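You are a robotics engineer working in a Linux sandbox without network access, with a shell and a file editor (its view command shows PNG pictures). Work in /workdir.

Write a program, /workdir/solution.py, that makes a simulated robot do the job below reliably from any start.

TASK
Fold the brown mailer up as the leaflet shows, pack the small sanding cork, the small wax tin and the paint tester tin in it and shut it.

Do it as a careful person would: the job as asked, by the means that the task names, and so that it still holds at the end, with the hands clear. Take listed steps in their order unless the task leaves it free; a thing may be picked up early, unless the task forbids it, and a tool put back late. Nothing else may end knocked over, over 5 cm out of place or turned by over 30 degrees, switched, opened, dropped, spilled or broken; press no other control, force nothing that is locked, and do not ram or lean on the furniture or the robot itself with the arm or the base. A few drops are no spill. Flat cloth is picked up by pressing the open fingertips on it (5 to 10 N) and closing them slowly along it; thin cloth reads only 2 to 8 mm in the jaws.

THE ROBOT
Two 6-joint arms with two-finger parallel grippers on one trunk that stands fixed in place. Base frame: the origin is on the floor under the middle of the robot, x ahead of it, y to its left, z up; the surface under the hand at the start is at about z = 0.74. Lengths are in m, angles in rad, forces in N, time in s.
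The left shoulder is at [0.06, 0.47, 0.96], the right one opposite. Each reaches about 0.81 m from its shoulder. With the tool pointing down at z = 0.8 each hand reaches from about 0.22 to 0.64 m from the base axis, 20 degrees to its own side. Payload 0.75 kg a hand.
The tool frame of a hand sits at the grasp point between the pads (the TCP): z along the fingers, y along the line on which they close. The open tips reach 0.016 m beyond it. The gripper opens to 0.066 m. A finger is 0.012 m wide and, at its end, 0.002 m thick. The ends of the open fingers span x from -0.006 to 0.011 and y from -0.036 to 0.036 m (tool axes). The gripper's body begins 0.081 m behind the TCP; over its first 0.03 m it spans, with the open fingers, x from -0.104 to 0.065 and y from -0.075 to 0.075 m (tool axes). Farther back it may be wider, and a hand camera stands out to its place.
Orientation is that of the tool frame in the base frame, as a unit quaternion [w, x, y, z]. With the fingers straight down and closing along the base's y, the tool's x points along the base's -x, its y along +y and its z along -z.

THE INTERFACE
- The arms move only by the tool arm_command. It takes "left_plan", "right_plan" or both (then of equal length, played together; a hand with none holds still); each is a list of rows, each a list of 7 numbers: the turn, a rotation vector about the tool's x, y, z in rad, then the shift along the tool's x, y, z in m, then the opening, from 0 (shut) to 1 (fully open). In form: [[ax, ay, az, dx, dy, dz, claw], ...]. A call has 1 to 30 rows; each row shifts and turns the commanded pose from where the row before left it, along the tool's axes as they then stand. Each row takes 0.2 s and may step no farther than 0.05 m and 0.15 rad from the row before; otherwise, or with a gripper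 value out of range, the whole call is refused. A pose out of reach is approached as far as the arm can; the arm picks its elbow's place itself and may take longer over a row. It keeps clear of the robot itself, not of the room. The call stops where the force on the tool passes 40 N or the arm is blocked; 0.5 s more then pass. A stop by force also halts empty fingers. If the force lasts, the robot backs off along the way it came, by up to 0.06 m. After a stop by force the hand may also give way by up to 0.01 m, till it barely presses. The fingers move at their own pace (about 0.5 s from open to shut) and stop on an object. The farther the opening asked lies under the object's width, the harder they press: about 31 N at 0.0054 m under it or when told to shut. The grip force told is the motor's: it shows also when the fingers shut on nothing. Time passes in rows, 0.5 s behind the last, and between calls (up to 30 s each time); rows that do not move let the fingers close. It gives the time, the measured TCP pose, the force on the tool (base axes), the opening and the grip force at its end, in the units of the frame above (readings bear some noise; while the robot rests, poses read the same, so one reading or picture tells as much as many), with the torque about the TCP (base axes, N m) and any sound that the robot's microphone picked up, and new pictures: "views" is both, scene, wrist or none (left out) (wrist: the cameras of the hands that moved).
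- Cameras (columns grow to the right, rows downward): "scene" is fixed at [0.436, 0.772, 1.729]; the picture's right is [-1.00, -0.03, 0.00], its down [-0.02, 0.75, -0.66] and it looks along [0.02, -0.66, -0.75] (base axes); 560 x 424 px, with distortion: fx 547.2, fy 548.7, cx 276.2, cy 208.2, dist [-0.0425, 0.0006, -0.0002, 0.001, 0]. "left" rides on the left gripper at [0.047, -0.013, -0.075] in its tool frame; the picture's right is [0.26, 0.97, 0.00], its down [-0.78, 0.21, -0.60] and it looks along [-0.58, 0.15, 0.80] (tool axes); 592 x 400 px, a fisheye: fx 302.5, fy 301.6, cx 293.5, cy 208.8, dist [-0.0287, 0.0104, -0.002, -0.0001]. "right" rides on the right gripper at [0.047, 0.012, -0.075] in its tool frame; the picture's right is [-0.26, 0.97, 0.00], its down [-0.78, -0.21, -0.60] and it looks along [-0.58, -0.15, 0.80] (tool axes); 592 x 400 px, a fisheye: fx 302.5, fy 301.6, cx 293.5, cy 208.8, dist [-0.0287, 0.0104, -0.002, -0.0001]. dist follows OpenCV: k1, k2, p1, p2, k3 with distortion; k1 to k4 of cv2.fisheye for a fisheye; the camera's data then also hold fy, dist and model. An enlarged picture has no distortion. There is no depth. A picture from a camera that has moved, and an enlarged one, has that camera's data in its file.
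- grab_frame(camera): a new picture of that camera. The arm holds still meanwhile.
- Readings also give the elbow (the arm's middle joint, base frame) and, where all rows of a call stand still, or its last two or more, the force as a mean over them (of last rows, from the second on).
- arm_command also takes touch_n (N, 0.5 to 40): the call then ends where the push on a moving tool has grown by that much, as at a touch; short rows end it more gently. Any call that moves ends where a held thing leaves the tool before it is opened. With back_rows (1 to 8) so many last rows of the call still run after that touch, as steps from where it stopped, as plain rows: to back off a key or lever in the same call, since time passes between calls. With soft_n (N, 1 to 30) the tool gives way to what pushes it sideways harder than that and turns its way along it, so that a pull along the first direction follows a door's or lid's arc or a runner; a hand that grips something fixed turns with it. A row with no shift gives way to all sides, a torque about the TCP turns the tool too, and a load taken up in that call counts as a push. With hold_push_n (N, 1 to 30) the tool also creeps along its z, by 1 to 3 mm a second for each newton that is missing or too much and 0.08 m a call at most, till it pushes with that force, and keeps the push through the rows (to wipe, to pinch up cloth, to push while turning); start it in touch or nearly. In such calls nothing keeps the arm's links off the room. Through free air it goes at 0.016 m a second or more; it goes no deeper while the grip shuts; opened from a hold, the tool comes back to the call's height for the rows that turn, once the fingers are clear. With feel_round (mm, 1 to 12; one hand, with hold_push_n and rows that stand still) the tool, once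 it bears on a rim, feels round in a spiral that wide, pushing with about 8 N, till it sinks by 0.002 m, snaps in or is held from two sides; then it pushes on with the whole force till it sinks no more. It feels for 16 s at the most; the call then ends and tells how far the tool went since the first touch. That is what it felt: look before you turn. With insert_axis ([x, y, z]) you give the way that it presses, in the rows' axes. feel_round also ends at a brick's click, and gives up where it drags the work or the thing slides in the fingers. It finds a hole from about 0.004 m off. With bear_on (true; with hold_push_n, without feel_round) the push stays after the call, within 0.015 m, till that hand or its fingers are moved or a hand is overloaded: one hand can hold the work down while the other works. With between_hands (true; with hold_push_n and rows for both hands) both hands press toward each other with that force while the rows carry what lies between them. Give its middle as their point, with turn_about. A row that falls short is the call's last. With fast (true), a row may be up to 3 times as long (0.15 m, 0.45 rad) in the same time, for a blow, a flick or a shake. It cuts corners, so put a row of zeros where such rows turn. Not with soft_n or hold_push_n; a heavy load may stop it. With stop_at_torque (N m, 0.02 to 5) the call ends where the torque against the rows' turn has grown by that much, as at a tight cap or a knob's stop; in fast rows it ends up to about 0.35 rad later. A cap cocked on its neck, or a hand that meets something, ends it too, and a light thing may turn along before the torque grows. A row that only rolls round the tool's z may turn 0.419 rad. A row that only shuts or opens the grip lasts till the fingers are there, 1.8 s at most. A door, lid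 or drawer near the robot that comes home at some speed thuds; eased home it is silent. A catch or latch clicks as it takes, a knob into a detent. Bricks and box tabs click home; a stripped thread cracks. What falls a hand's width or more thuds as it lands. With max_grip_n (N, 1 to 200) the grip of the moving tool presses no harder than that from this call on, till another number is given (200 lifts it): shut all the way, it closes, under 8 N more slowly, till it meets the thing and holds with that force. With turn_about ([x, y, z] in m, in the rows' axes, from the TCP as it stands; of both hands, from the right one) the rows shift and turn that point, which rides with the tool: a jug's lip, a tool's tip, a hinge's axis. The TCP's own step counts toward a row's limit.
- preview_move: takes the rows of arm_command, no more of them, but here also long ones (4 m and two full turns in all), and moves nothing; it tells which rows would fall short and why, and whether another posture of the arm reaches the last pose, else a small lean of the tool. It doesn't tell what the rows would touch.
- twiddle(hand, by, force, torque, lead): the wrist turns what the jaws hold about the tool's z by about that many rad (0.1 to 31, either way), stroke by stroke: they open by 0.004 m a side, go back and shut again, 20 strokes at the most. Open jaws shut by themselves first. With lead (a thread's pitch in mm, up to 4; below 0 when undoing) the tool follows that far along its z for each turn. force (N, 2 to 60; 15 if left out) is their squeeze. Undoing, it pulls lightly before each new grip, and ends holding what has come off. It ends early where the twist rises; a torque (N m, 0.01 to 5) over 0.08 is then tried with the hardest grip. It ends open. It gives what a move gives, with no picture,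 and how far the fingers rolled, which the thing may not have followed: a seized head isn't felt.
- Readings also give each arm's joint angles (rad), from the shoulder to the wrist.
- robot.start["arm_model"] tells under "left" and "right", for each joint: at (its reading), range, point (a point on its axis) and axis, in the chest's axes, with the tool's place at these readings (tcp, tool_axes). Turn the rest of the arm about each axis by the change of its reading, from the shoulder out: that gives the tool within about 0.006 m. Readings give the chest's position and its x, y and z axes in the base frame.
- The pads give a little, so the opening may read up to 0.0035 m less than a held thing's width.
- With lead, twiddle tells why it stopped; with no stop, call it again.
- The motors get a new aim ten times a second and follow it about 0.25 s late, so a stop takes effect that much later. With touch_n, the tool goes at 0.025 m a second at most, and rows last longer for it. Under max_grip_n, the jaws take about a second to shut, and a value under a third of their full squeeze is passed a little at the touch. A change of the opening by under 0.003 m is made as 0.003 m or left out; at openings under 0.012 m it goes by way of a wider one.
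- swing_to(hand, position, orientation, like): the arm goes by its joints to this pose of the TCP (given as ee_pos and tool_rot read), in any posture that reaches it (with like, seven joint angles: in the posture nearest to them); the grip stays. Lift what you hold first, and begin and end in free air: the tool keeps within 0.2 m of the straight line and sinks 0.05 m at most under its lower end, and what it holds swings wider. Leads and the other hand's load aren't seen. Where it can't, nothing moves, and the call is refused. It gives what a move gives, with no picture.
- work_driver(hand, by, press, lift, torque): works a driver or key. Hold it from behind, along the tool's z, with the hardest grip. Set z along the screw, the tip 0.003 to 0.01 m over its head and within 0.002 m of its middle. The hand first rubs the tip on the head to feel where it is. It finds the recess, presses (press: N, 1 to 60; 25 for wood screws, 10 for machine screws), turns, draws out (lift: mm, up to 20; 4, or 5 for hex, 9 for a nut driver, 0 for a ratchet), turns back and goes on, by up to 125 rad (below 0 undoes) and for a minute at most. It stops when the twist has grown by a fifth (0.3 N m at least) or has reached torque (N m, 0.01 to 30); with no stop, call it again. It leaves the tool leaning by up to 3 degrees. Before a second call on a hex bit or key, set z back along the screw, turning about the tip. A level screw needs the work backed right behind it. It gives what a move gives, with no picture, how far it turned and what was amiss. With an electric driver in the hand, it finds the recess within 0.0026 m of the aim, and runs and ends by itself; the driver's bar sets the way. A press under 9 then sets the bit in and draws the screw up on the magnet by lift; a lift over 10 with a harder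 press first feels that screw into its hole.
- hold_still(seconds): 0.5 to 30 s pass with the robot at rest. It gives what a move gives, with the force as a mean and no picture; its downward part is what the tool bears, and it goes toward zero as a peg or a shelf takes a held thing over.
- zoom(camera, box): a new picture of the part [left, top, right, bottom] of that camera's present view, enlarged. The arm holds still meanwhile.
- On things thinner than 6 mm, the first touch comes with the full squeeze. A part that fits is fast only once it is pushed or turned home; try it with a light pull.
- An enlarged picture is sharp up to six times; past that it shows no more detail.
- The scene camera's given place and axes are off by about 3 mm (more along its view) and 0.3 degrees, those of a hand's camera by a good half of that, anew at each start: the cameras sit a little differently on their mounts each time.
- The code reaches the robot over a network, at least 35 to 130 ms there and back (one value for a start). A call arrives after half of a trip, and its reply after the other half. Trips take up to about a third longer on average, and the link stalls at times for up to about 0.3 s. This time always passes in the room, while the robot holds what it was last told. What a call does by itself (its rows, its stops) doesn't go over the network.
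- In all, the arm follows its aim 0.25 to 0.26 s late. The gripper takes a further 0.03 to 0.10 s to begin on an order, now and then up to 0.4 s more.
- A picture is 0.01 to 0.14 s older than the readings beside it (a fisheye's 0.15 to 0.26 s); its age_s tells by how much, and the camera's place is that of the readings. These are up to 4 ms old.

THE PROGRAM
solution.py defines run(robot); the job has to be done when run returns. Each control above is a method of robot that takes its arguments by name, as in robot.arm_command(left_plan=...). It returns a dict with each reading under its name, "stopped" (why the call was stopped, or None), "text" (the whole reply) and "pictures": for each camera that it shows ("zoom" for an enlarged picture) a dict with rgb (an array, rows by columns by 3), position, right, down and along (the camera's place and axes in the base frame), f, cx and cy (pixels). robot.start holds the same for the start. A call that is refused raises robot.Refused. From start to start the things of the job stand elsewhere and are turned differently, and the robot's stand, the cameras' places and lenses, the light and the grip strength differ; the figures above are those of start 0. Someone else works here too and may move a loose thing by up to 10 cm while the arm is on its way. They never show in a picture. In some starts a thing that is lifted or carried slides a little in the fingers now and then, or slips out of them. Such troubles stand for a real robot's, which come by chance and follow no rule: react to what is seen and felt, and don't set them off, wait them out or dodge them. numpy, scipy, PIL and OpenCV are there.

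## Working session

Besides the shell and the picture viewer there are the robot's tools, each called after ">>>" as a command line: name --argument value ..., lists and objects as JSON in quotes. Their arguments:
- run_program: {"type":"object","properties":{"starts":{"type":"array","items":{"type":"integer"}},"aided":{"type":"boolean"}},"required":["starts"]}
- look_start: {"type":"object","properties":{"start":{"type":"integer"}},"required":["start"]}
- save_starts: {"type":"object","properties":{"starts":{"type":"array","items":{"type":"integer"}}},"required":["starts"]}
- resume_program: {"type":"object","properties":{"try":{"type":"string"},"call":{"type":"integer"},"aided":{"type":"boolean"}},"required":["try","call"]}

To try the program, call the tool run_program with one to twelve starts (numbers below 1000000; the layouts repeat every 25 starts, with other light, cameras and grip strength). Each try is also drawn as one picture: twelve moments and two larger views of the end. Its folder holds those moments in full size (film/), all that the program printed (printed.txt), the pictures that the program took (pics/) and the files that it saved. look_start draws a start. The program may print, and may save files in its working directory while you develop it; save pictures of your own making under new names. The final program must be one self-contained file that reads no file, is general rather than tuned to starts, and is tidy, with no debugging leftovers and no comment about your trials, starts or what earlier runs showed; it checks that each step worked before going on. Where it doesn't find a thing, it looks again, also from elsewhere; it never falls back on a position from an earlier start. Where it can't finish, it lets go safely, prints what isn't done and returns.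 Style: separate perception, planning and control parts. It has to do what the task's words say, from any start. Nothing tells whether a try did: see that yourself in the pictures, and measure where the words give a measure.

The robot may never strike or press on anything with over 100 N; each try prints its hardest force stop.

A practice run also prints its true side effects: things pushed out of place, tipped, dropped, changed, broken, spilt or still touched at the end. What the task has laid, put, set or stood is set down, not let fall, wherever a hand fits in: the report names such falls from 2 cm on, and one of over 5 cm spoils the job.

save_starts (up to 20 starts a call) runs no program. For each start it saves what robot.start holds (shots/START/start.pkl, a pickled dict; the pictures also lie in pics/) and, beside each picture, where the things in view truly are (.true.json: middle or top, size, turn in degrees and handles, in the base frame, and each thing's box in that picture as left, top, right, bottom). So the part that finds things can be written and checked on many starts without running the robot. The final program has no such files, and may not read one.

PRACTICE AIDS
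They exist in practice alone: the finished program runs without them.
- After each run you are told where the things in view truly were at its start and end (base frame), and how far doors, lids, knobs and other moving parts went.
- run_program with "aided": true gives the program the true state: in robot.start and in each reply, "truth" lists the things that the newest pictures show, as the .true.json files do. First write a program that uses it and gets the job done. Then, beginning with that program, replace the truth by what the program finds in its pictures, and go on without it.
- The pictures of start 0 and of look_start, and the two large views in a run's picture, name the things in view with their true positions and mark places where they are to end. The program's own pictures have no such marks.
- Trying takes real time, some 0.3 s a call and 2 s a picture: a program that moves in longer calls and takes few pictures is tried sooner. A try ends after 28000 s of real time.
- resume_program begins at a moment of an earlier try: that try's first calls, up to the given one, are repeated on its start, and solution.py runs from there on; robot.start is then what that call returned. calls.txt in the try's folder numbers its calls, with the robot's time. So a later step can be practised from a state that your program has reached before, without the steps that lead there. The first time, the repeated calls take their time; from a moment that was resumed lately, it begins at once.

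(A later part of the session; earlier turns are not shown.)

```bash
cd /workdir; cat exp/x.py; cat mk.sh; ls exp tools; for s in 211 214 215 223; do echo == $s; grep -n -A14 "shut_lid" runs/076_start$s/log.txt | head -40; done
```

```text
def run(robot):
    watch()
    offs=[[-7,0,3]]
    def tuck(self):
        o=offs.pop(0) if offs else [0,0,0]
        start, *steps = lid_tucked(self.mailer.folds["lid"], self.mailer.folds["tuck"])
        self.travel(LEFT, start.moved([20, 25, 22]))
        self.do(LEFT, [start.moved([10, 0, 8])], free=True)
        for s in [start]+steps: self.do(LEFT,[s.moved(o)],6)
    Job.tuck_lid_in=tuck
    dev_run(robot)
#!/bin/bash
# mk.sh exp/x.py [checkpoint.pkl ...]
cd /workdir; cat src/*.py exp/dev.py > solution.py
x=$1; shift
[ -n "$1" ] && echo "CK='$(for f in "$@"; do base64 -w0 $f; echo -n ' '; done)'" >> solution.py
cat $x >> solution.py; python3 -c "import ast;ast.parse(open('solution.py').read())"; date
exp:
base0.py
cal0.pkl
dev.py
full.py
s1.py
s2.py
sidelib.py
x.py

tools:
berths.py
c1.py
c2.py
c3.py
c4.py
c5.py
c6.py
cal0.py
cal1.py
cam.py
clear.py
d1.py
dist.py
dry.py
dryclear.py
ed.py
fit0.py
grid.py
grip0.py
h1.py
inside.py
jm.py
kp.py
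kp2.py
mont.py
opt.py
p1.py
p2.py
p3.py
p4.py
p5.py
p6.py
p7.py
p8.py
p9.py
plat.py
plot.py
q1.py
r201.py
r215.py
reach.py
rec.py
rect0.py
replay.py
s1.py
s10.py
s11.py
s12.py
s13.py
s14.py
s2.py
s3.py
s4.py
s5.py
s6.py
s7.py
s8.py
s9.py
sum.py
t1.py
tailpics.py
top.py
truthgeo.py
== 211
187:# 700 shut_lid | t 1179 real 2373  
188-    703 l [-23  -5 108] m [-4 -3  2] f [ 3 -3 -3] w32 back=91 lid=48 tuck=107 
189-    704 l [-40   0  82] m [-1 -1  1] f [0 0 1] w20 lid=74 tuck=102 
190-    705 l [-33   0  62] m [-4 -1 -4] f [-1  2 -1] w0 lid=92 tuck=88 tR=93 iR=88 box 426 27 741 yaw -94 tilt 0
191-    ?? 718 fit [-0.7 -0.1  0.6] tL 82/91 iL 98/88 tR 82/92 iR 98/87
192-DONE 718 1230 real 2477  
== 214
183:# 731 shut_lid | t 1231 real 2441  
184-    734 l [-23  -5 108] m [-1 -3  3] f [1 0 0] w32 lid=47 tuck=111 
185-    735 l [-40   0  82] m [ 0 -5  2] f [-3  4  4] w20 lid=73 tuck=102 
186-    736 l [-33   0  62] m [-5  0 -4] f [ 0  1 -2] w0 lid=92 tuck=88 beR=90 box 419 42 741 yaw -93 tilt 0
187-    738 l [-20   0 104] m [-1 -3  1] f [ 0  0 -1] w0 back=91 
188-    ?? 749 fit [-0.6  1.2 -0.4] tuck 54/88 tL 82/87 iL 98/92
189-    ?? 755 fit [ 1.   0.8 -0.5] tL 82/87 iL 98/92
190-DONE 755 1290 real 2566  
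== 215
171:# 680 shut_lid | t 1184 real 2339 front=90 
172-    683 l [-23  -5 108] m [-4 -4  1] f [0 1 1] w33 lid=49 tuck=106 
173-    684 l [-40   0  82] m [ 1 -1  2] f [ 0  0 -1] w20 lid=74 tuck=102 box 415 33 741 yaw -91 tilt 0
174-    685 l [-33   0  62] m [-2 -1 -4] f [ 0  1 -5] w0 lid=92 tuck=88 beR=91 box 418 33 741 yaw -93 tilt 0
175-    688 l [-20  13 195] m [ 1 -1  0] f [-1  1 -1] w0 back=91 
176-    ?? 698 fit [-1.8 -1.5  0.3] lid 87/92
177-DONE 698 1235 real 2440  
== 223
178:# 734 shut_lid | t 1263 real 2532  
179-    737 l [-23  -5 108] m [-1 -1  0] f [ 3 -3 -2] w31 lid=49 tuck=112 
180-    738 l [-40   0  82] m [ 0 -1  0] f [-1  1  1] w20 lid=75 tuck=101 
181-    739 l [-33   0  62] m [-4  0 -4] f [-1  1 -2] w0 lid=92 tuck=88 tL=91 tR=86 iR=94 box 427 30 741 yaw -93 tilt 0
182-    742 l [-21  14 195] m [-1  1 -1] f [-2  2  4] w0 back=91 
183-    ?? 752 fit [-0.3  0.7  0.2] tL 82/91 iL 98/88 iR 98/94
184-DONE 752 1316 real 2655  
```

```bash
cd /workdir; cat src/c_percept.py
```

```text
# ======================================================================================
# Perception
# ======================================================================================


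class View:
    """A picture with its camera, whose `frame` has the columns right, down, along and position.

    `white` is the table's colour in that camera. `arms` holds, for each side, the spheres that covered
    that arm. A hand's camera has its `side` and the arm's joint readings `q`.
    """

    def __init__(self, picture, frame=None, white=None, arms=None, side=None, q=None):
        self.arms, self.side, self.q = arms, side, q
        self.rgb = np.asarray(picture["rgb"])
        self.white = white if white is not None else table_colour(self.rgb)
        self.focal = np.array([picture["f"], picture.get("fy", picture["f"])])
        self.centre = np.array([picture["cx"], picture["cy"]])
        self.model, self.dist = picture.get("model"), picture.get("dist")
        self.frame = frame if frame is not None else self.reported_frame(picture)

    @staticmethod
    def reported_frame(picture):
        R = Rotation.from_matrix(np.stack([picture[k] for k in ("right", "down", "along")], 1)).as_matrix()
        return pose(R, 1000 * np.asarray(picture["position"]))

    def project(self, points, frame=None):
        x, y, z = np.moveaxis(apply(inverse(self.frame if frame is None else frame), points), -1, 0)
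        if self.model == "fisheye":
            r = np.hypot(x, y) + 1e-9
            angle = np.minimum(np.arctan2(r, z), 1.6)
            scale = angle * np.polyval([*self.dist[::-1], 1], angle**2) / r
            x, y = x * scale, y * scale
        else:
            x, y = x / np.maximum(z, 1), y / np.maximum(z, 1)
            if self.dist is not None:
                k1, k2, p1, p2, k3 = self.dist
                r2 = np.minimum(x * x + y * y, 2)
                gain = 1 + k1 * r2 + k2 * r2**2 + k3 * r2**3
                x, y = (x * gain + 2 * p1 * x * y + p2 * (r2 + 2 * x * x),
                        y * gain + p1 * (r2 + 2 * y * y) + 2 * p2 * x * y)
        return np.stack([x, y], -1) * self.focal + self.centre

    def shows(self, pixels, margin=3):
        return np.all((pixels > margin) & (pixels < np.array(self.rgb.shape[1::-1]) - 1 - margin), axis=-1)

    def behind_robot(self, points):
        eye, (stand_x, _, stand_z) = self.frame[:3, 3], apply(*STAND)
        under_stand = eye[0] + (points[..., 0] - eye[0]) * (stand_z - eye[2]) / (points[..., 2] - eye[2]) < stand_x
        centres, radii = np.vstack(list(self.arms.values())) - eye, np.tile(ARM_RADII, 2)
        along = unit(points - eye) @ centres.T
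        between = (along > radii + 10) & (along < np.linalg.norm(points - eye, axis=-1)[..., None])
        return np.any(between & ((centres**2).sum(1) - along**2 < radii**2), axis=-1) | (under_stand & (points[..., 2] < stand_z))

    @cached_property
    def colours(self):
        return cv2.GaussianBlur((self.rgb * (self.white.mean() / self.white)).astype(np.float32), (0, 0), 0.6)

    @cached_property
    def lit(self):
        """0 on the robot and on what else is dark, 1 elsewhere."""
        dark = cv2.morphologyEx((self.colours[..., 0] < 70).astype(np.uint8), cv2.MORPH_OPEN, np.ones((9, 9)))
        return 1.0 - cv2.dilate(dark, np.ones((5, 5)))

    @cached_property
    def hues(self):
        """The logarithms of red over blue and of red over green."""
        logs = np.log(cv2.GaussianBlur(self.colours, (0, 0), 0.8) + 8)
        return logs[..., 0] - logs[..., 2], logs[..., 0] - logs[..., 1]

    @cached_property
    def cardness(self):
        """1 on what has the colour of the card, -1 on what is pale, and 0 in the dark."""
        pale = self.colours[..., 0] > 0.55 * np.percentile(self.colours[::4, ::4, 0], 80)
        return np.clip((self.hues[0] - 0.19) / 0.08, -1.0 * pale, 1) * self.lit

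    @cached_property
    def contrasts(self):
        """Brownness and brightness, each as a share of that of the brightest card nearby."""
        red, _, blue = np.moveaxis(self.colours, -1, 0)
        light = cv2.GaussianBlur(cv2.dilate(red, np.ones((15, 15))), (0, 0), 5) + 20
        return (red - blue) / (0.3 * light), red / light


def table_colour(rgb):
    """The table is the least brown of the large, bright things in view."""
    colours = cv2.blur(rgb, (5, 5))[::4, ::4].reshape(-1, 3) + 1.0
    colours = colours[colours[:, 0] > 0.6 * np.percentile(colours[:, 0], 90)]
    brown = np.log(colours[:, 0] / colours[:, 2])
    return np.median(colours[brown < np.percentile(brown, 10) + 0.12], axis=0)


def sample(image, pixels):
    return map_coordinates(image, [pixels[..., 1], pixels[..., 0]], order=1, cval=0.0)


# ---- the mailer's edges in a picture


def _rims():
    """Points all round each panel as it lies flat: the panel's number, the place, the way out, and whether it is a crease."""
    rims = []
    for number, panel in enumerate(PANELS.values()):
        sense = np.sign(cv2.contourArea(panel.polygon.astype(np.float32), True))
        corners = np.c_[panel.polygon, np.full(len(panel.polygon), CARD / 2)]
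        for i, (a, b) in enumerate(zip(corners, np.roll(corners, -1, axis=0))):
            count = int(np.linalg.norm(b - a) / 4.5)
            rims += [(number, a + (k + 0.5) / count * (b - a), sense * np.cross(unit(b - a), EZ), i in panel.creased)
                     for k in range(count)]
    return [np.array(column) for column in zip(*rims)]


RIM_PANEL, RIM_PLACE, RIM_OUT, RIM_CREASED = _rims()
PANEL_BOUNDS = [ConvexHull(panel.polygon).equations for panel in PANELS.values()]


class Edges:
    """The rim points that a camera should see as edges. `placements` has a row of panel poses for each case.

    Only the panels in `hiding`, as they stand in the first case, are taken to hide or back an edge.
    """

    def __init__(self, view, camera, placements, rims=slice(None), hiding=range(len(PANELS))):
        case, rim = (grid.ravel() for grid in np.meshgrid(np.arange(len(placements)), np.arange(len(RIM_PANEL))[rims]))
        T, eye = placements[case, RIM_PANEL[rim]], camera[:3, 3]
        middle = np.einsum("nij,nj->ni", T[:, :3, :3], RIM_PLACE[rim]) + T[:, :3, 3]
        out, up = np.einsum("nij,nj->ni", T[:, :3, :3], RIM_OUT[rim]), T[:, :3, 2]
        sight = unit(eye - middle)
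        facing, facing_cut = (sight * up).sum(1), (sight * out).sum(1)
        face = np.sign(facing)
        points = middle + CARD / 2 * face[:, None] * up
        pixels = view.project(points, camera)
        across = unit(view.project(points + 0.1 * np.cross(out, up), camera) - pixels) @ [[0, 1], [-1, 0]]
        across *= np.sign(((view.project(points + 0.1 * out, camera) - pixels) * across).sum(1))[:, None]
        cut = ((view.project(2 * middle - points, camera) - pixels) * across).sum(1).clip(0) * ~RIM_CREASED[rim]
        near, far = (np.min([ray_hits(placements[0, k], PANEL_BOUNDS[k], eye, middle + beyond * out) for k in hiding], axis=0)
                     for beyond in (1.5, 4.5))
        backed = np.isfinite(np.minimum(near, far))
        seen = view.shows(pixels) & (near > 0.999) & (sample(view.lit, pixels) > 0.9) & (np.abs(facing) > -0.15 * facing_cut)
        seen &= ~RIM_CREASED[rim] | (~backed & (facing < -0.15))
        seen[seen] = ~view.behind_robot(apply(view.frame @ inverse(camera), points[seen]))
        self.view = view
        self.case, self.rim, self.pixels, self.across, self.cut, self.backed = (
            column[seen] for column in (case, rim, pixels, across, cut, backed))
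        self.length = np.hypot(facing, facing_cut)[seen]
        self.plain = ~self.backed | (self.cut > 1)  # the others show only where the light falls differently
        self.flat = RIM_PLACE[self.rim] + CARD / 2 * face[seen, None] * EZ

    def response(self, shifts):
        """For each edge and each shift across it, how much the picture looks like the end of a face there.

        The card's brown ends there, and where the cut is turned toward the camera, it shows as a dark line.
        """
        brownness, brightness = self.view.contrasts

        def drop(image, beyond):
            inside, outside = (sample(image, self.pixels[:, None] + (shifts + beyond + d)[..., None] * self.across[:, None])
                               for d in (-1.3, 1.3))
            return inside - outside

        step = drop(brownness, 0)
        line = drop(brightness, 0) - drop(brightness, self.cut[:, None])
        return np.where(self.backed[:, None], np.abs(step), step) + line

    def find(self, reach):
        """How far across each edge the picture has it, within `reach` pixels, and whether it has it at all."""
        shifts = np.linspace(-reach, reach, 49)
        response = self.response(shifts)
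        best = (response * (1 - 0.02 * np.abs(shifts).clip(3, 25))).argmax(1)
        strong = response[np.arange(len(best)), best] > np.where(self.backed, 0.15, 0.25)
        return shifts[best], strong & (np.abs(shifts[best]) < reach)

    def moved(self, camera, placements):
        """How far across themselves the edges move when the camera and the panels stand like this."""
        T = placements[RIM_PANEL[self.rim]]
        points = np.einsum("nij,nj->ni", T[:, :3, :3], self.flat) + T[:, :3, 3]
        return ((self.view.project(points, camera) - self.pixels) * self.across).sum(1)


def ray_hits(placement, bounds, eye, points):
    """At which multiple of the way from the eye to each point a panel is met; infinite where it is not."""
    eye, points = apply(inverse(placement), eye), apply(inverse(placement), points)
    share = (CARD / 2 - eye[2]) / (points[:, 2] - eye[2] + 1e-9)
    met = eye[:2] + share[:, None] * (points - eye)[:, :2]
    return np.where((share > 0) & np.all(met @ bounds[:, :2].T + bounds[:, 2] < 0, axis=1), share, np.inf)


def settle(views, stage, x, spreads, reaches):
    """Adjusts the numbers `x`, believed to lie within `spreads` of zero, till the edges lie on those in the views.

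    `stage(x)` gives a camera pose and the panels' poses for each view.
    """
    x = np.array(x, float) / spreads
    for reach in reaches:
        edges = [Edges(view, camera, placements[None]) for view, (camera, placements) in zip(views, stage(x * spreads))]
        shifts, found = (np.concatenate(column) for column in zip(*(e.find(reach) for e in edges)))
        slopes = np.array([np.concatenate([e.moved(*setting) for e, setting in zip(edges, stage((x + dx) * spreads))])
                           for dx in 1e-3 * np.eye(len(x))]).T / 1e-3
        change = np.zeros(len(x))
        for scale in np.array([1, 0.5, 0.3, 0.2, 0.2]) * reach:
            weighted = slopes.T * found / (1 + ((shifts - slopes @ change) / scale) ** 2) / max(1.5, reach / 2) ** 2
            change = np.linalg.solve(weighted @ slopes + np.eye(len(x)), weighted @ shifts - x)
        x += change
    return x * spreads


def agreement(views, cameras, mailer):
    """For each panel, how many edge points should be seen in the views, and how many of them are."""
    counts = np.zeros((2, len(PANELS)))
    for view, camera in zip(views, cameras):
        edges = Edges(view, camera, mailer.placements()[None])
        found = edges.find(2.5)[1]
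        for count, which in zip(counts, (found | edges.plain, found)):
            np.add.at(count, RIM_PANEL[edges.rim[which]], 1)
    return counts


# ---- finding the mailer


ALL_PLACES = np.mgrid[180:640:23, -420:260:23, -180:180:12].reshape(3, -1).T


def rough_frame(views, mailer, anywhere):
    """The frame in which the mailer best covers what looks like card: near where it is thought to be, or anywhere."""
    T = Mailer(np.eye(4), mailer.folds).placements()[RIM_PANEL]
    thought = place_of(mailer.frame)

    def card_at(places, every, beyond):
        points = np.einsum("nij,nj->ni", T[:, :3, :3], RIM_PLACE + beyond * RIM_OUT) + T[:, :3, 3]
        (x, y, yaw), (u, v, z) = np.moveaxis(places[..., None], -2, 0), points[::every].T
        world = np.stack([x + u * cosd(yaw) - v * sind(yaw), y + u * sind(yaw) + v * cosd(yaw), TABLE_Z + z + 0 * x], -1)
        return np.array([sample(view.cardness, view.project(world)) for view in views])

    def cover(places, every, slack):
        inside, outside = card_at(places, every, -slack), card_at(places, every, slack)
        scores = np.minimum(inside, 2 * inside) + 3 * inside.clip(0) * (-outside).clip(0)
        return scores.mean((0, -1)) - np.abs(wrap(places[..., 2] - thought[2])) / 9000

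    places = thought[None]
    if anywhere:
        places = np.vstack([places, ALL_PLACES[np.argsort(-cover(ALL_PLACES, 17, 14))[:20]]])
    for step in (12, 12, 6, 6, 3, 3, 1.5):
        around = places[:, None] + step * np.array(list(product((0, -1, 1), (0, -1, 1), (0, -0.4, 0.4))))
        scores = cover(around, 5, max(step * 0.7, 3))
        places = around[np.arange(len(places)), scores.argmax(1)]
    return on_table(*places[scores.max(1).argmax()])


def search_fold(views, mailer, name):
    """The angle of a crease at which the panels that it carries show the most edges."""
    carried = [k for k, other in enumerate(PANELS) if hangs_on(other, name)]
    others = [k for k in range(len(PANELS)) if k not in carried]
    rims = np.flatnonzero(np.isin(RIM_PANEL, carried) & ~RIM_CREASED)
    angles = np.arange(-24, 92 if name == "lid" else 140, 1.0 if len(carried) > 3 else 2.0)
    placements = np.array([mailer.folded({name: angle}).placements() for angle in angles])
    every = 1 + len(rims) // 90
    scores = -np.abs(angles - mailer.folds[name]) / 15
    for view in views:
        edges = Edges(view, view.frame, placements, rims[::every], others)
        taken = Edges(view, view.frame, placements[:1], ~np.isin(RIM_PANEL, carried) & ~RIM_CREASED, others).pixels
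        new = cdist(edges.pixels, taken).min(1, initial=9) > 4
        strength = edges.response(np.arange(-2.0, 3.0)).max(1) / np.where(edges.backed, 0.12, 0.25)
        evidence = np.clip(strength - 1, np.where(edges.plain, -1, -0.2), np.where(new, 1, 0.2))
        scores += every * np.bincount(edges.case, evidence * edges.length, len(angles))
    return angles[scores.argmax()] if scores.max() > 4 else mailer.folds[name]


class Fit(NamedTuple):
    """A mailer, and for each panel how many of its edge points should be seen and how many are."""

    mailer: Mailer
    due: np.ndarray
    seen: np.ndarray

    def score(self):
        return (2 * self.seen - self.due).sum()


def refine_mailer(views, mailer, loose):
    """The best fit near the mailer that is given."""
    folds = [12.0 if name in loose else 4.0 if name in mailer.free_folds() else 0.001 for name in PANELS]
    spreads = np.r_[10, 10, 0.7, 0.01, 0.01, 0.1, folds, np.tile(np.repeat([0.4, 0.002], 3), len(views))]

    def unpack(x):
        place, folds, errors = np.split(x, [6, 6 + len(PANELS)])
        return (mailer.at(mailer.frame @ nudge(place)).folded({name: mailer.folds[name] + d for name, d in zip(PANELS, folds)}),
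                [view.frame @ nudge(error) for view, error in zip(views, errors.reshape(-1, 6))])

    def stage(x):
        fitted, cameras = unpack(x)
        return zip(cameras, [fitted.placements()] * len(views))

    fitted, cameras = unpack(settle(views, stage, 0 * spreads, spreads, (10, 6, 4, 3)))
    return Fit(fitted, *agreement(views, cameras, fitted))


def improved(views, fit, loose, doubtful):
    """Tries other angles for the creases in `doubtful`, and for those whose panels are not seen where they should be."""
    untried = USUAL_FOLDS
    for number, name in enumerate(PANELS):
        if name in fit.mailer.free_folds() and (name in doubtful or fit.due[number] - 1.6 * fit.seen[number] > 3):
            for folds in [{name: search_fold(views, fit.mailer, name)}] + [folds for folds in untried if name in folds]:
                if fit.mailer.differs(folds) > 2:
                    fit = max(fit, refine_mailer(views, fit.mailer.folded(folds), [*loose, *folds]), key=Fit.score)
            untried = [folds for folds in untried if name not in folds]
    return fit


def fit_mailer(views, expected, loose):
    """The mailer as the views show it, or failing that, those of the hands alone; or None.

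    The creases named in `loose` may be far from what is expected; the first of them has to be in sight.
    """
    from_hands = [view for view in views if view.side is not None]
    for used, anywhere in ((views, False), (views, True), (from_hands, False)):
        fit = refine_mailer(used, expected.at(rough_frame(used, expected, anywhere)), loose)
        mailer, due, seen = improved(used, improved(used, fit, loose, loose), loose, ())
        in_doubt = any(seen[[hangs_on(other, name) for other in PANELS]].sum() < 8 for name in loose[:1])
        if seen.sum() > max(0.7 * due.sum(), 60) and not in_doubt:
            return mailer.at(on_table(*place_of(mailer.frame))).folded({"lid": min(mailer.folds["lid"], 90)})
    return None


# ---- calibration


def sight_blank(view, frame):
    """The camera pose, in the frame of the flat blank, from which it looks as in this view; or None."""
    blank, camera = Mailer(np.eye(4)), inverse(frame) @ view.frame
    rims = np.flatnonzero(~RIM_CREASED)[::3]
    inside, outside = (RIM_PLACE[rims] + d * RIM_OUT[rims] for d in (-5, 5))

    def cover(camera):
        return (sample(view.cardness, view.project(inside, camera)) - sample(view.cardness, view.project(outside, camera))).sum()

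    if view.side is None:
        camera = inverse(rough_frame([view], Mailer(frame), False)) @ view.frame
    else:
        camera = max((camera @ nudge([0, 0, 0, *turns]) for turns in product(np.arange(-4, 5) * 0.04, repeat=3)), key=cover)
    spreads = np.repeat([15.0, 0.06], 3)
    camera = camera @ nudge(settle([view], lambda x: [(camera @ nudge(x), blank.placements())], np.zeros(6), spreads,
                                   (24, 24, 16, 10, 6, 4, 3)))
    due, seen = agreement([view], [camera], blank).sum(1)
    return camera if seen > max(0.65 * due, 80) else None


def find_blank(views):
    """The frame of the flat blank, as well as uncalibrated cameras tell it; or None."""
    for view in sorted(views, key=lambda view: view.side is not None):
        frame = rough_frame([view], Mailer(BENCH), True)
        if sight_blank(view, frame) is not None:
            return frame
    return None


class Calibration(NamedTuple):
    arms: dict
    scene: np.ndarray

    def camera(self, side, q):
        return self.scene if side is None else self.arms[side].tool(q) @ self.arms[side].mount


class Calibrator:
    """Works out how the arms and cameras truly stand from views of the flat blank."""

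    ARM_SPREADS = np.array([[1.5, 1.5, 3, 0.003, 0.003, 0.003],  # the camera on the hand
                            [0.004, 0.008, 0.006, 0.05, 0.05, 0.05],  # the joints
                            [7, 4, 1, 0.005, 0.005, 0.015]])  # the base
    SCENE_SPREADS = np.array([3, 3, 6, 0.006, 0.006, 0.006])
    BLANK_SPREADS = np.array([30, 30, 0.01, 1e-4, 1e-4, 0.2])
    SIGHTING_NOISE = np.repeat([0.2, 0.001], 3)

    def __init__(self, reported):
        self.reported, self.frames, self.sightings = reported, [], []

    def _calibration(self, x):
        arms = {}
        for (side, arm), (mount, offsets, base) in zip(self.reported.arms.items(), x[:36].reshape(2, 3, 6)):
            at_shoulder = pose(p=shoulder(side))
            arms[side] = Linkage(side, arm.mount @ nudge(mount), offsets, at_shoulder @ nudge(base) @ inverse(at_shoulder))
        return Calibration(arms, self.reported.scene @ nudge(x[36:42]))

    def _add(self, view, frame):
        camera, flat = sight_blank(view, frame), Mailer(np.eye(4)).placements()
        if camera is not None:
            edges = Edges(view, camera, flat[None])
            slopes = np.array([edges.moved(camera @ nudge(dx), flat) for dx in 1e-4 * np.eye(6)])[:, edges.find(2.5)[1]] / 1e-4
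            weight = np.linalg.cholesky(np.linalg.inv(np.linalg.inv(slopes @ slopes.T) + np.diag(self.SIGHTING_NOISE**2))).T
            self.sightings.append((view.side, view.q, len(self.frames) - 1, inverse(camera), weight))

    def refined(self, views, frame):
        """The calibration that fits these views, with the blank at about `frame`, and all earlier ones."""
        self.frames.append(frame)
        for view in views:
            self._add(view, frame)
        spreads = np.concatenate([*self.ARM_SPREADS] * 2 + [self.SCENE_SPREADS] + [self.BLANK_SPREADS] * len(self.frames))

        def misfits(x):
            calibration = self._calibration(x)
            blanks = [inverse(frame @ nudge(error)) for frame, error in zip(self.frames, x[42:].reshape(-1, 6))]
            return np.array([weight @ as_nudge(seen @ blanks[k] @ calibration.camera(side, q))
                             for side, q, k, seen, weight in self.sightings]).reshape(-1, 6)

        x, trust = 0 * spreads, 1.0
        for tolerance in (30, 10, 6, 6):
            x = least_squares(lambda x: np.r_[x / spreads, (trust * misfits(x)).ravel()], x, x_scale=spreads, max_nfev=6).x
            trust = 1 / np.hypot(1, np.linalg.norm(misfits(x), axis=1, keepdims=True) / tolerance)
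        return self._calibration(x)


# ---- finding the things


def table_grid(low, high, step, height):
    x, y = np.mgrid[low[0]:high[0]:step, low[1]:high[1]:step]
    return np.stack([x, y, np.full(x.shape, TABLE_Z + height)], -1)


def edge_field(images, least, blur):
    """Two maps that tell which way edges run; they fade where the slope is under `least`."""
    dx, dy = np.gradient(np.asarray(images, np.float32), axis=(1, 2))
    xx, xy, yy = (cv2.GaussianBlur(term.sum(0), (0, 0), blur) for term in (dx * dx, dx * dy, dy * dy))
    return np.array([xx - yy, 2 * xy]) / (xx + yy + least**2)


def pixels_per_mm(view, points):
    to_eye = view.frame[:3, 3] - points
    return view.focal[0] * to_eye[..., 2] / (to_eye**2).sum(-1)


def match_top(thing, view, grid, yaws, least_slope):
    """The place on a grid at which a thing's top fits the view best; and how well its outline and its colour do."""
    pixels, step = view.project(grid), grid[1, 0, 0] - grid[0, 0, 0]
    usable = view.shows(pixels) & (pixels_per_mm(view, grid) > 0.27) & (np.hypot(grid[..., 0], grid[..., 1]) < 800)
    brown, red = (sample(hue, pixels) for hue in view.hues)
    colour = usable.astype(np.float32)
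    for value, (low, high) in ((brown, thing.brownness), (red - 0.35 * brown, thing.redness)):
        colour *= (low < value) & (value < high)
    channels = [np.log(sample(channel, pixels) + 30) for channel in np.moveaxis(view.colours, -1, 0)]
    edges = edge_field(channels, least_slope * step, 0.8) * usable
    across = np.arange(-(44 // step), 44 // step + 1) * step
    x, y = np.meshgrid(across, across, indexing="ij")
    matches = []
    for yaw in [0] if thing.is_round else yaws:
        beyond = np.hypot(x, y) - thing.radius if thing.is_round else np.maximum(
            np.abs(x * cosd(yaw) + y * sind(yaw)) - thing.length / 2, np.abs(y * cosd(yaw) - x * sind(yaw)) - thing.width / 2)
        top = np.clip(0.5 - beyond / step / 2, 0, 1)
        rim = edge_field([top], 2.0, 0.1)
        outline = sum(cv2.filter2D(e, -1, r) for e, r in zip(edges, rim)) / np.hypot(*rim).sum()
        filling = cv2.filter2D(colour, -1, top / top.sum())
        best = np.unravel_index((outline * (0.3 + filling)).argmax(), outline.shape)
        matches.append((on_table(*grid[best][:2], yaw), outline[best], filling[best]))
    return max(matches, key=lambda match: match[1] * (0.3 + match[2]))


def find_thing(thing, view):
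    """Where a thing seems to lie, or None; and whether it is seen well enough to be sure."""
    grid = table_grid((190, -450), (720, 680), 2.0, thing.height + 1)
    rough = place_of(match_top(thing, view, grid, range(0, 180, 10), 0.04)[0])
    grid = table_grid(rough[:2] - 50, rough[:2] + 50, 0.8, thing.height + 1)
    place, outline, filling = match_top(thing, view, grid, rough[2] + np.arange(-8, 9, 2), 0.05)
    if outline > 0.55 and filling > 0.35:
        return place, pixels_per_mm(view, place[:3, 3]) > 0.45
    return place if outline > 0.38 and filling > 0.45 else None, False


def bare_spots(view, spots):
    """Those of the spots round which nothing is seen to lie on the table."""
    around = table_grid((-48, -48), (49, 49), 4.0, -TABLE_Z)
    bare = []
    for spot in spots:
        points = apply(spot, around)
        pixels = view.project(points)
        slope = np.hypot(*np.gradient(np.log(sample(view.colours[..., 2], pixels) + 30)))
        seen = view.shows(pixels, 12) & ~view.behind_robot(points) & (np.linalg.norm(around, axis=-1) < 50)
        if np.sum((slope > 0.2) & (cv2.erode(seen.astype(np.uint8), np.ones((5, 5))) > 0)) < 8:
            bare.append(spot)
    return bare
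```

```bash
cd /workdir; cat exp/dev.py; cat exp/full.py; cat tools/r215.py; cat tools/ed.py
```

```text
# ---- development helpers (never in the final program)
import pickle,os,time
T0=time.time()
np.set_printoptions(precision=1,suppress=True,linewidth=200)
class Spy:
    def __init__(s,robot,n0=0): s.r=robot; s.start=robot.start; s.Refused=robot.Refused; s.n=n0; s.last=robot.start; s.th={}; s.t=0; s._t(robot.start)
    def _t(s,r):
        s.t=int(r.get('t') or s.t)
        for t in r.get('truth',[]):
            o=s.th.get(t['name'])
            if o and t['name'] in ('small sanding cork','small wax tin','paint tester tin','brown mailer') and r.get('left_width',0)>.06 and r.get('right_width',0)>.06 and np.linalg.norm(np.subtract(t['centre'],o['centre']))>.02: LOG('    JUMP',s.n,o['n'],t['name'],np.array(o['centre'])*1000,np.array(t['centre'])*1000,'hand',s.__dict__.get('_h'),np.array(r['left_ee_pos'])*1000)
        if 'left_ee_pos' in r: s._h=np.array(r['left_ee_pos'])*1000
        for t in r.get('truth',[]): s.th[t['name'].replace('brown mailer ','')]=dict(t,n=s.n)
    def __getattr__(s,k):
        def f(**kw):
            s.n+=1; r=getattr(s.r,k)(**kw); s.last=r; s._t(r)
            ex={a:b for a,b in r.items() if a not in('text','t','truth','pictures','stops so far') and not a.startswith(('stopped ','left_','right_','chest','left joints','right joints')) and b}
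            if ex: LOG('  call',s.n,str(ex)[:190])
            return r
        return f
    def ang(s,*names):
        return ' '.join(f"{n}={s.th[n]['now']:.0f}{'' if s.th[n]['n']==s.n else '?'}" for n in (names or [k for k,v in s.th.items() if abs(v.get('now',0))>1]) if n in s.th)
    def box(s):
        if 'brown mailer' not in s.th: return ''
        t=s.th['brown mailer']; b=np.r_[np.array(t['centre'])*1000,t['yaw'],t['tilt']]
        if abs(b-s.__dict__.get('_b',0)).max()<1.5: return ''
        s._b=b; return 'box %d %d %d yaw %d tilt %d'%tuple(b)
def LOG(*a):
    with open('log.txt','a') as f: f.write(' '.join(map(str,a))+'\n')
TN={'front':'front wall','back':'back wall','lid':'lid','tuck':'tuck flap'}
for _s in SIDES:
    for _a,_b in (('front ear',)*2,('back ear',)*2,('outer','outer wall'),('top','wall top'),('inner','inner wall'),('wing','lid wing')): TN[_a,_s]=NAME[_s]+' '+_b
def short(n): return n if isinstance(n,str) else ''.join(w[0] for w in n[0].split())+'LR'[n[1]<0]
def true_mailer(R):
    if 'brown mailer' not in R.th: return Mailer(BENCH)
    t=R.th['brown mailer']; return Mailer(on_table(t['centre'][0]*1000,t['centre'][1]*1000,t['yaw']+90),{k:R.th[v]['now'] for k,v in TN.items() if v in R.th})
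def changes(R):
    old=R.__dict__.setdefault('_a',{}); o=[]
    for k,v in TN.items():
        if v in R.th and abs(R.th[v]['now']-old.get(k,0))>1: old[k]=R.th[v]['now']; o.append(f'{short(k)}={old[k]:.0f}')
    return ' '.join(o)+' '+R.box()
class _P(pickle.Pickler):
    def persistent_id(s,o):
        if isinstance(o,Spy): return 'robot'
        if isinstance(o,type) and globals().get(o.__name__) is o and o.__module__==Rig.__module__: return o.__name__
def save(job,name):
    R=job.rig.robot
    with open(f'ck_{name}.pkl','wb') as f: _P(f).dump((R.n,R.th,job))
    pass
def restore(robot):
    import base64,io
    R=Spy(robot)
    class U(pickle.Unpickler):
        def persistent_load(s,p): return R if p=='robot' else globals()[p]
    q=np.array(robot.start['right_joint angles'])[[0,1,3,4,5,6]]
    R.n,th,job=min((U(io.BytesIO(base64.b64decode(c))).load() for c in CK.split()),key=lambda c:abs(c[2].rig.arms[RIGHT].q-q).sum()); R.th=th|R.th
    return job
SG=np.array([100,600,400,30,150,30.])
THN={CORK:'small sanding cork',WAX:'small wax tin',PAINT:'paint tester tin'}
G={}
def true_place(R,th):
    t=R.th.get(THN[th])
    return t and shifted(on_table(t['centre'][0]*1000,t['centre'][1]*1000,t['yaw']-90),EZ*(t['foot_top_z'][0]*1000-740))
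def record(kind,views,**k):
    R=G['R']; V=[]
    for v in views: V.append({x:(y if x!='rgb' else cv2.imencode('.png',y)[1].tobytes()) for x,y in v.__dict__.items() if x in('rgb','arms','side','q','focal','centre','model','dist','frame','white')})
    m=true_mailer(R); j=G['job']; c=j.rig.calibration
    pickle.dump(dict(k,kind=kind,views=V,frame=m.frame,folds=m.folds,th=R.th,n=R.n,prior=j.mailer and (j.mailer.frame,j.mailer.folds),holds=j.holds,places={t.name:p for t,p in j.places.items()},cal=({s:tuple(l) for s,l in c.arms.items()},c.scene)),open(f'rec_{R.n:04d}_{kind}.pkl','wb'))
def watch():
    o=dict(globals())
    def fb(views):
        r=o['find_blank'](views); record('blank',views); LOG('    blank',None if r is None else place_of(r),place_of(true_mailer(G['R']).frame)); return r
    def fm(views,m,loose):
        r=o['fit_mailer'](views,m,loose); R=G['R']; record('fit',views,loose=loose,expected=(m.frame,m.folds,m.locked),got=r and (r.frame,r.folds)); t=true_mailer(R)
        if r is None: LOG('    ??',R.n,'fit None',changes(R)); return r
        d=place_of(r.frame)-place_of(t.frame)-G.setdefault('gauge',0); fresh=lambda k:R.th.get(TN[k],{}).get('n',0)>=R.n-2
        bad=[f'{short(k)} {r.folds[k]:.0f}/{t.folds[k]:.0f}' for k in TN if fresh(k) and abs(r.folds[k]-t.folds[k])>4]
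        if not R.th: LOG('    saw',R.n,place_of(r.frame).round(),*[f'{short(k)}={r.folds[k]:.0f}' for k in TN if abs(r.folds[k]-G.setdefault('f',{}).get(k,0))>3 or k in loose]); G['f']=r.folds
        elif bad or abs(d).max()>2.5: LOG('    ??',R.n,'fit',d,*bad); G['gauge']+=d*[1,1,0]
        return r
    def ft(th,view):
        r,sure=o['find_thing'](th,view); record('thing',[view]); t=true_place(G['R'],th)
        if not sure or t is None or abs((place_of(r)-place_of(t)-G.get('gauge',0))[:2]).max()>7: LOG('    ?',G['R'].n,th.name,sure,None if r is None else place_of(r).round(),None if t is None else place_of(t).round())
        return r,sure
    def bs(view,spots): r=o['bare_spots'](view,spots); record('bare',[view],spots=spots); return r
    ref=Calibrator.refined
    def rf(s,views,frame):
        record('cal',views); r=ref(s,views,frame); LOG('    cal',len(views),len(s.sightings),*[(a.offsets*1000).round() for a in r.arms.values()]); return r
    Calibrator.refined=rf
    globals().update(find_blank=fb,fit_mailer=fm,find_thing=ft,bare_spots=bs)
def _hook():
    follow=Rig.follow
    def f(s,paths,*a,**k):
        try: follow(s,paths,*a,**k)
        finally:
            for side,steps in paths.items():
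                R=s.robot; A=s.arms[side]; F=G['job'].mailer.frame; Q=F[:3,:3].T*np.array([[1],[side],[1]]); ch=changes(R)
                if ch.strip() or np.linalg.norm(A.miss)>4: LOG('   ',R.n,NAME[side][0],(Q@(apply(steps[-1].pose,TIP)-F[:3,3])).round().astype(int),'m',(Q@A.miss).round().astype(int),'f',(Q@(A.push+np.linalg.lstsq(jacobian(side,A.q)[:3].T/SG[:,None],A.servo.STIFFNESS*(A.servo.aim-A.q)/SG,rcond=None)[0])).round().astype(int),'w%.0f'%A.width,ch)
    Rig.follow=f
    def wrap(name,ck):
        g=getattr(Job,name)
        def h(s,*a,**k):
            R=s.rig.robot
            if ck=='stage': s.stage=name
            if ck: save(s,'%04d'%R.n)
            LOG('#',R.n,name,*[getattr(x,'__name__',getattr(x,'name',x)) for x in a if not isinstance(x,np.ndarray)],'| t',R.t,'real',int(time.time()-T0),changes(R))
            return g(s,*a,**k)
        setattr(Job,name,h)
    for n in STAGES: wrap(n,'stage')
    for n in 'set_aside drag shift nip_ear raise_wall stand_wall_up turn_flap crimp_flap nip_side raise_side lock_side pack shut_lid'.split(): wrap(n,True)
    for n in ('let_go',): wrap(n,False)
    seek=Job.seek
    def sk(s,things,side):
        seek(s,things,side); R=s.rig.robot
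        for th in things:
            t=R.th.get(THN[th])
            if t: LOG('    seen',th.name,np.array(t['centre'])*1000,t['yaw'],t['tilt'],'in box',apply(inverse(true_mailer(R).frame),np.array(t['centre'])*1000).round() if s.stage=='pack_things' else '')
    Job.seek=sk
STAGES='survey make_room fold_walls fold_ears fold_sides pack_things shut'.split()
_hook()
def print(*a): LOG('!!',*a)
def dev_run(robot,until=None,before=None):
    import traceback
    if 'CK' in globals(): job=restore(robot)
    else: job=Job(Spy(robot)); job.stage='survey'; job.rig.scene.rgb=np.broadcast_to(np.zeros((),bool),job.rig.scene.rgb.shape[:2]+(0,))
    G.update(job=job,R=job.rig.robot)
    try:
        if before: before(job)
        for st in STAGES[STAGES.index(job.stage):]:
            getattr(job,st)()
            if st==until: break
        LOG('DONE',G['R'].n,G['R'].t,'real',int(time.time()-T0),changes(G['R'])); save(job,'%04d'%G['R'].n)
    except Exception: LOG('FAILED',G['R'].n,traceback.format_exc()[-700:])
def run(robot):
    watch(); dev_run(robot)
import sys; sys.path.insert(0,'/workdir/tools')
from berths import *
R=calibrated('074_start215')
for s in SIDES: a=R.cal.arms[s]; print((a.offsets*1000).round(),as_nudge(inverse(pose(p=shoulder(s)))@a.base@pose(p=shoulder(s)))*[1,1,1,1e3,1e3,1e3])
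m=Mailer(PACKING_BENCH,{('wing',RIGHT):88,('wing',LEFT):88},SIDES)
for x in R.groups:
    ns=[n for n,_ in x]
    if ns[0]<735: continue
    V=R.views(ns,{RIGHT:rim_hold().mirrored(RIGHT).placed(m.frame)} if len(ns)==2 else {})
    h={'tuck':55} if ns[0]<745 else {'lid':90,'tuck':90} if len(ns)==3 else {}
    m=fit_mailer(V,m.folded(h),list(h)) or m; print(ns,place_of(m.frame),{short(k):round(v) for k,v in m.free_folds().items()})
def sub(f,*pairs):
    f='/workdir/'+f; s=open(f).read()
    for a,b in zip(pairs[::2],pairs[1::2]):
        assert s.count(a)==1,(f,a,s.count(a)); s=s.replace(a,b)
    open(f,'w').write(s)
```

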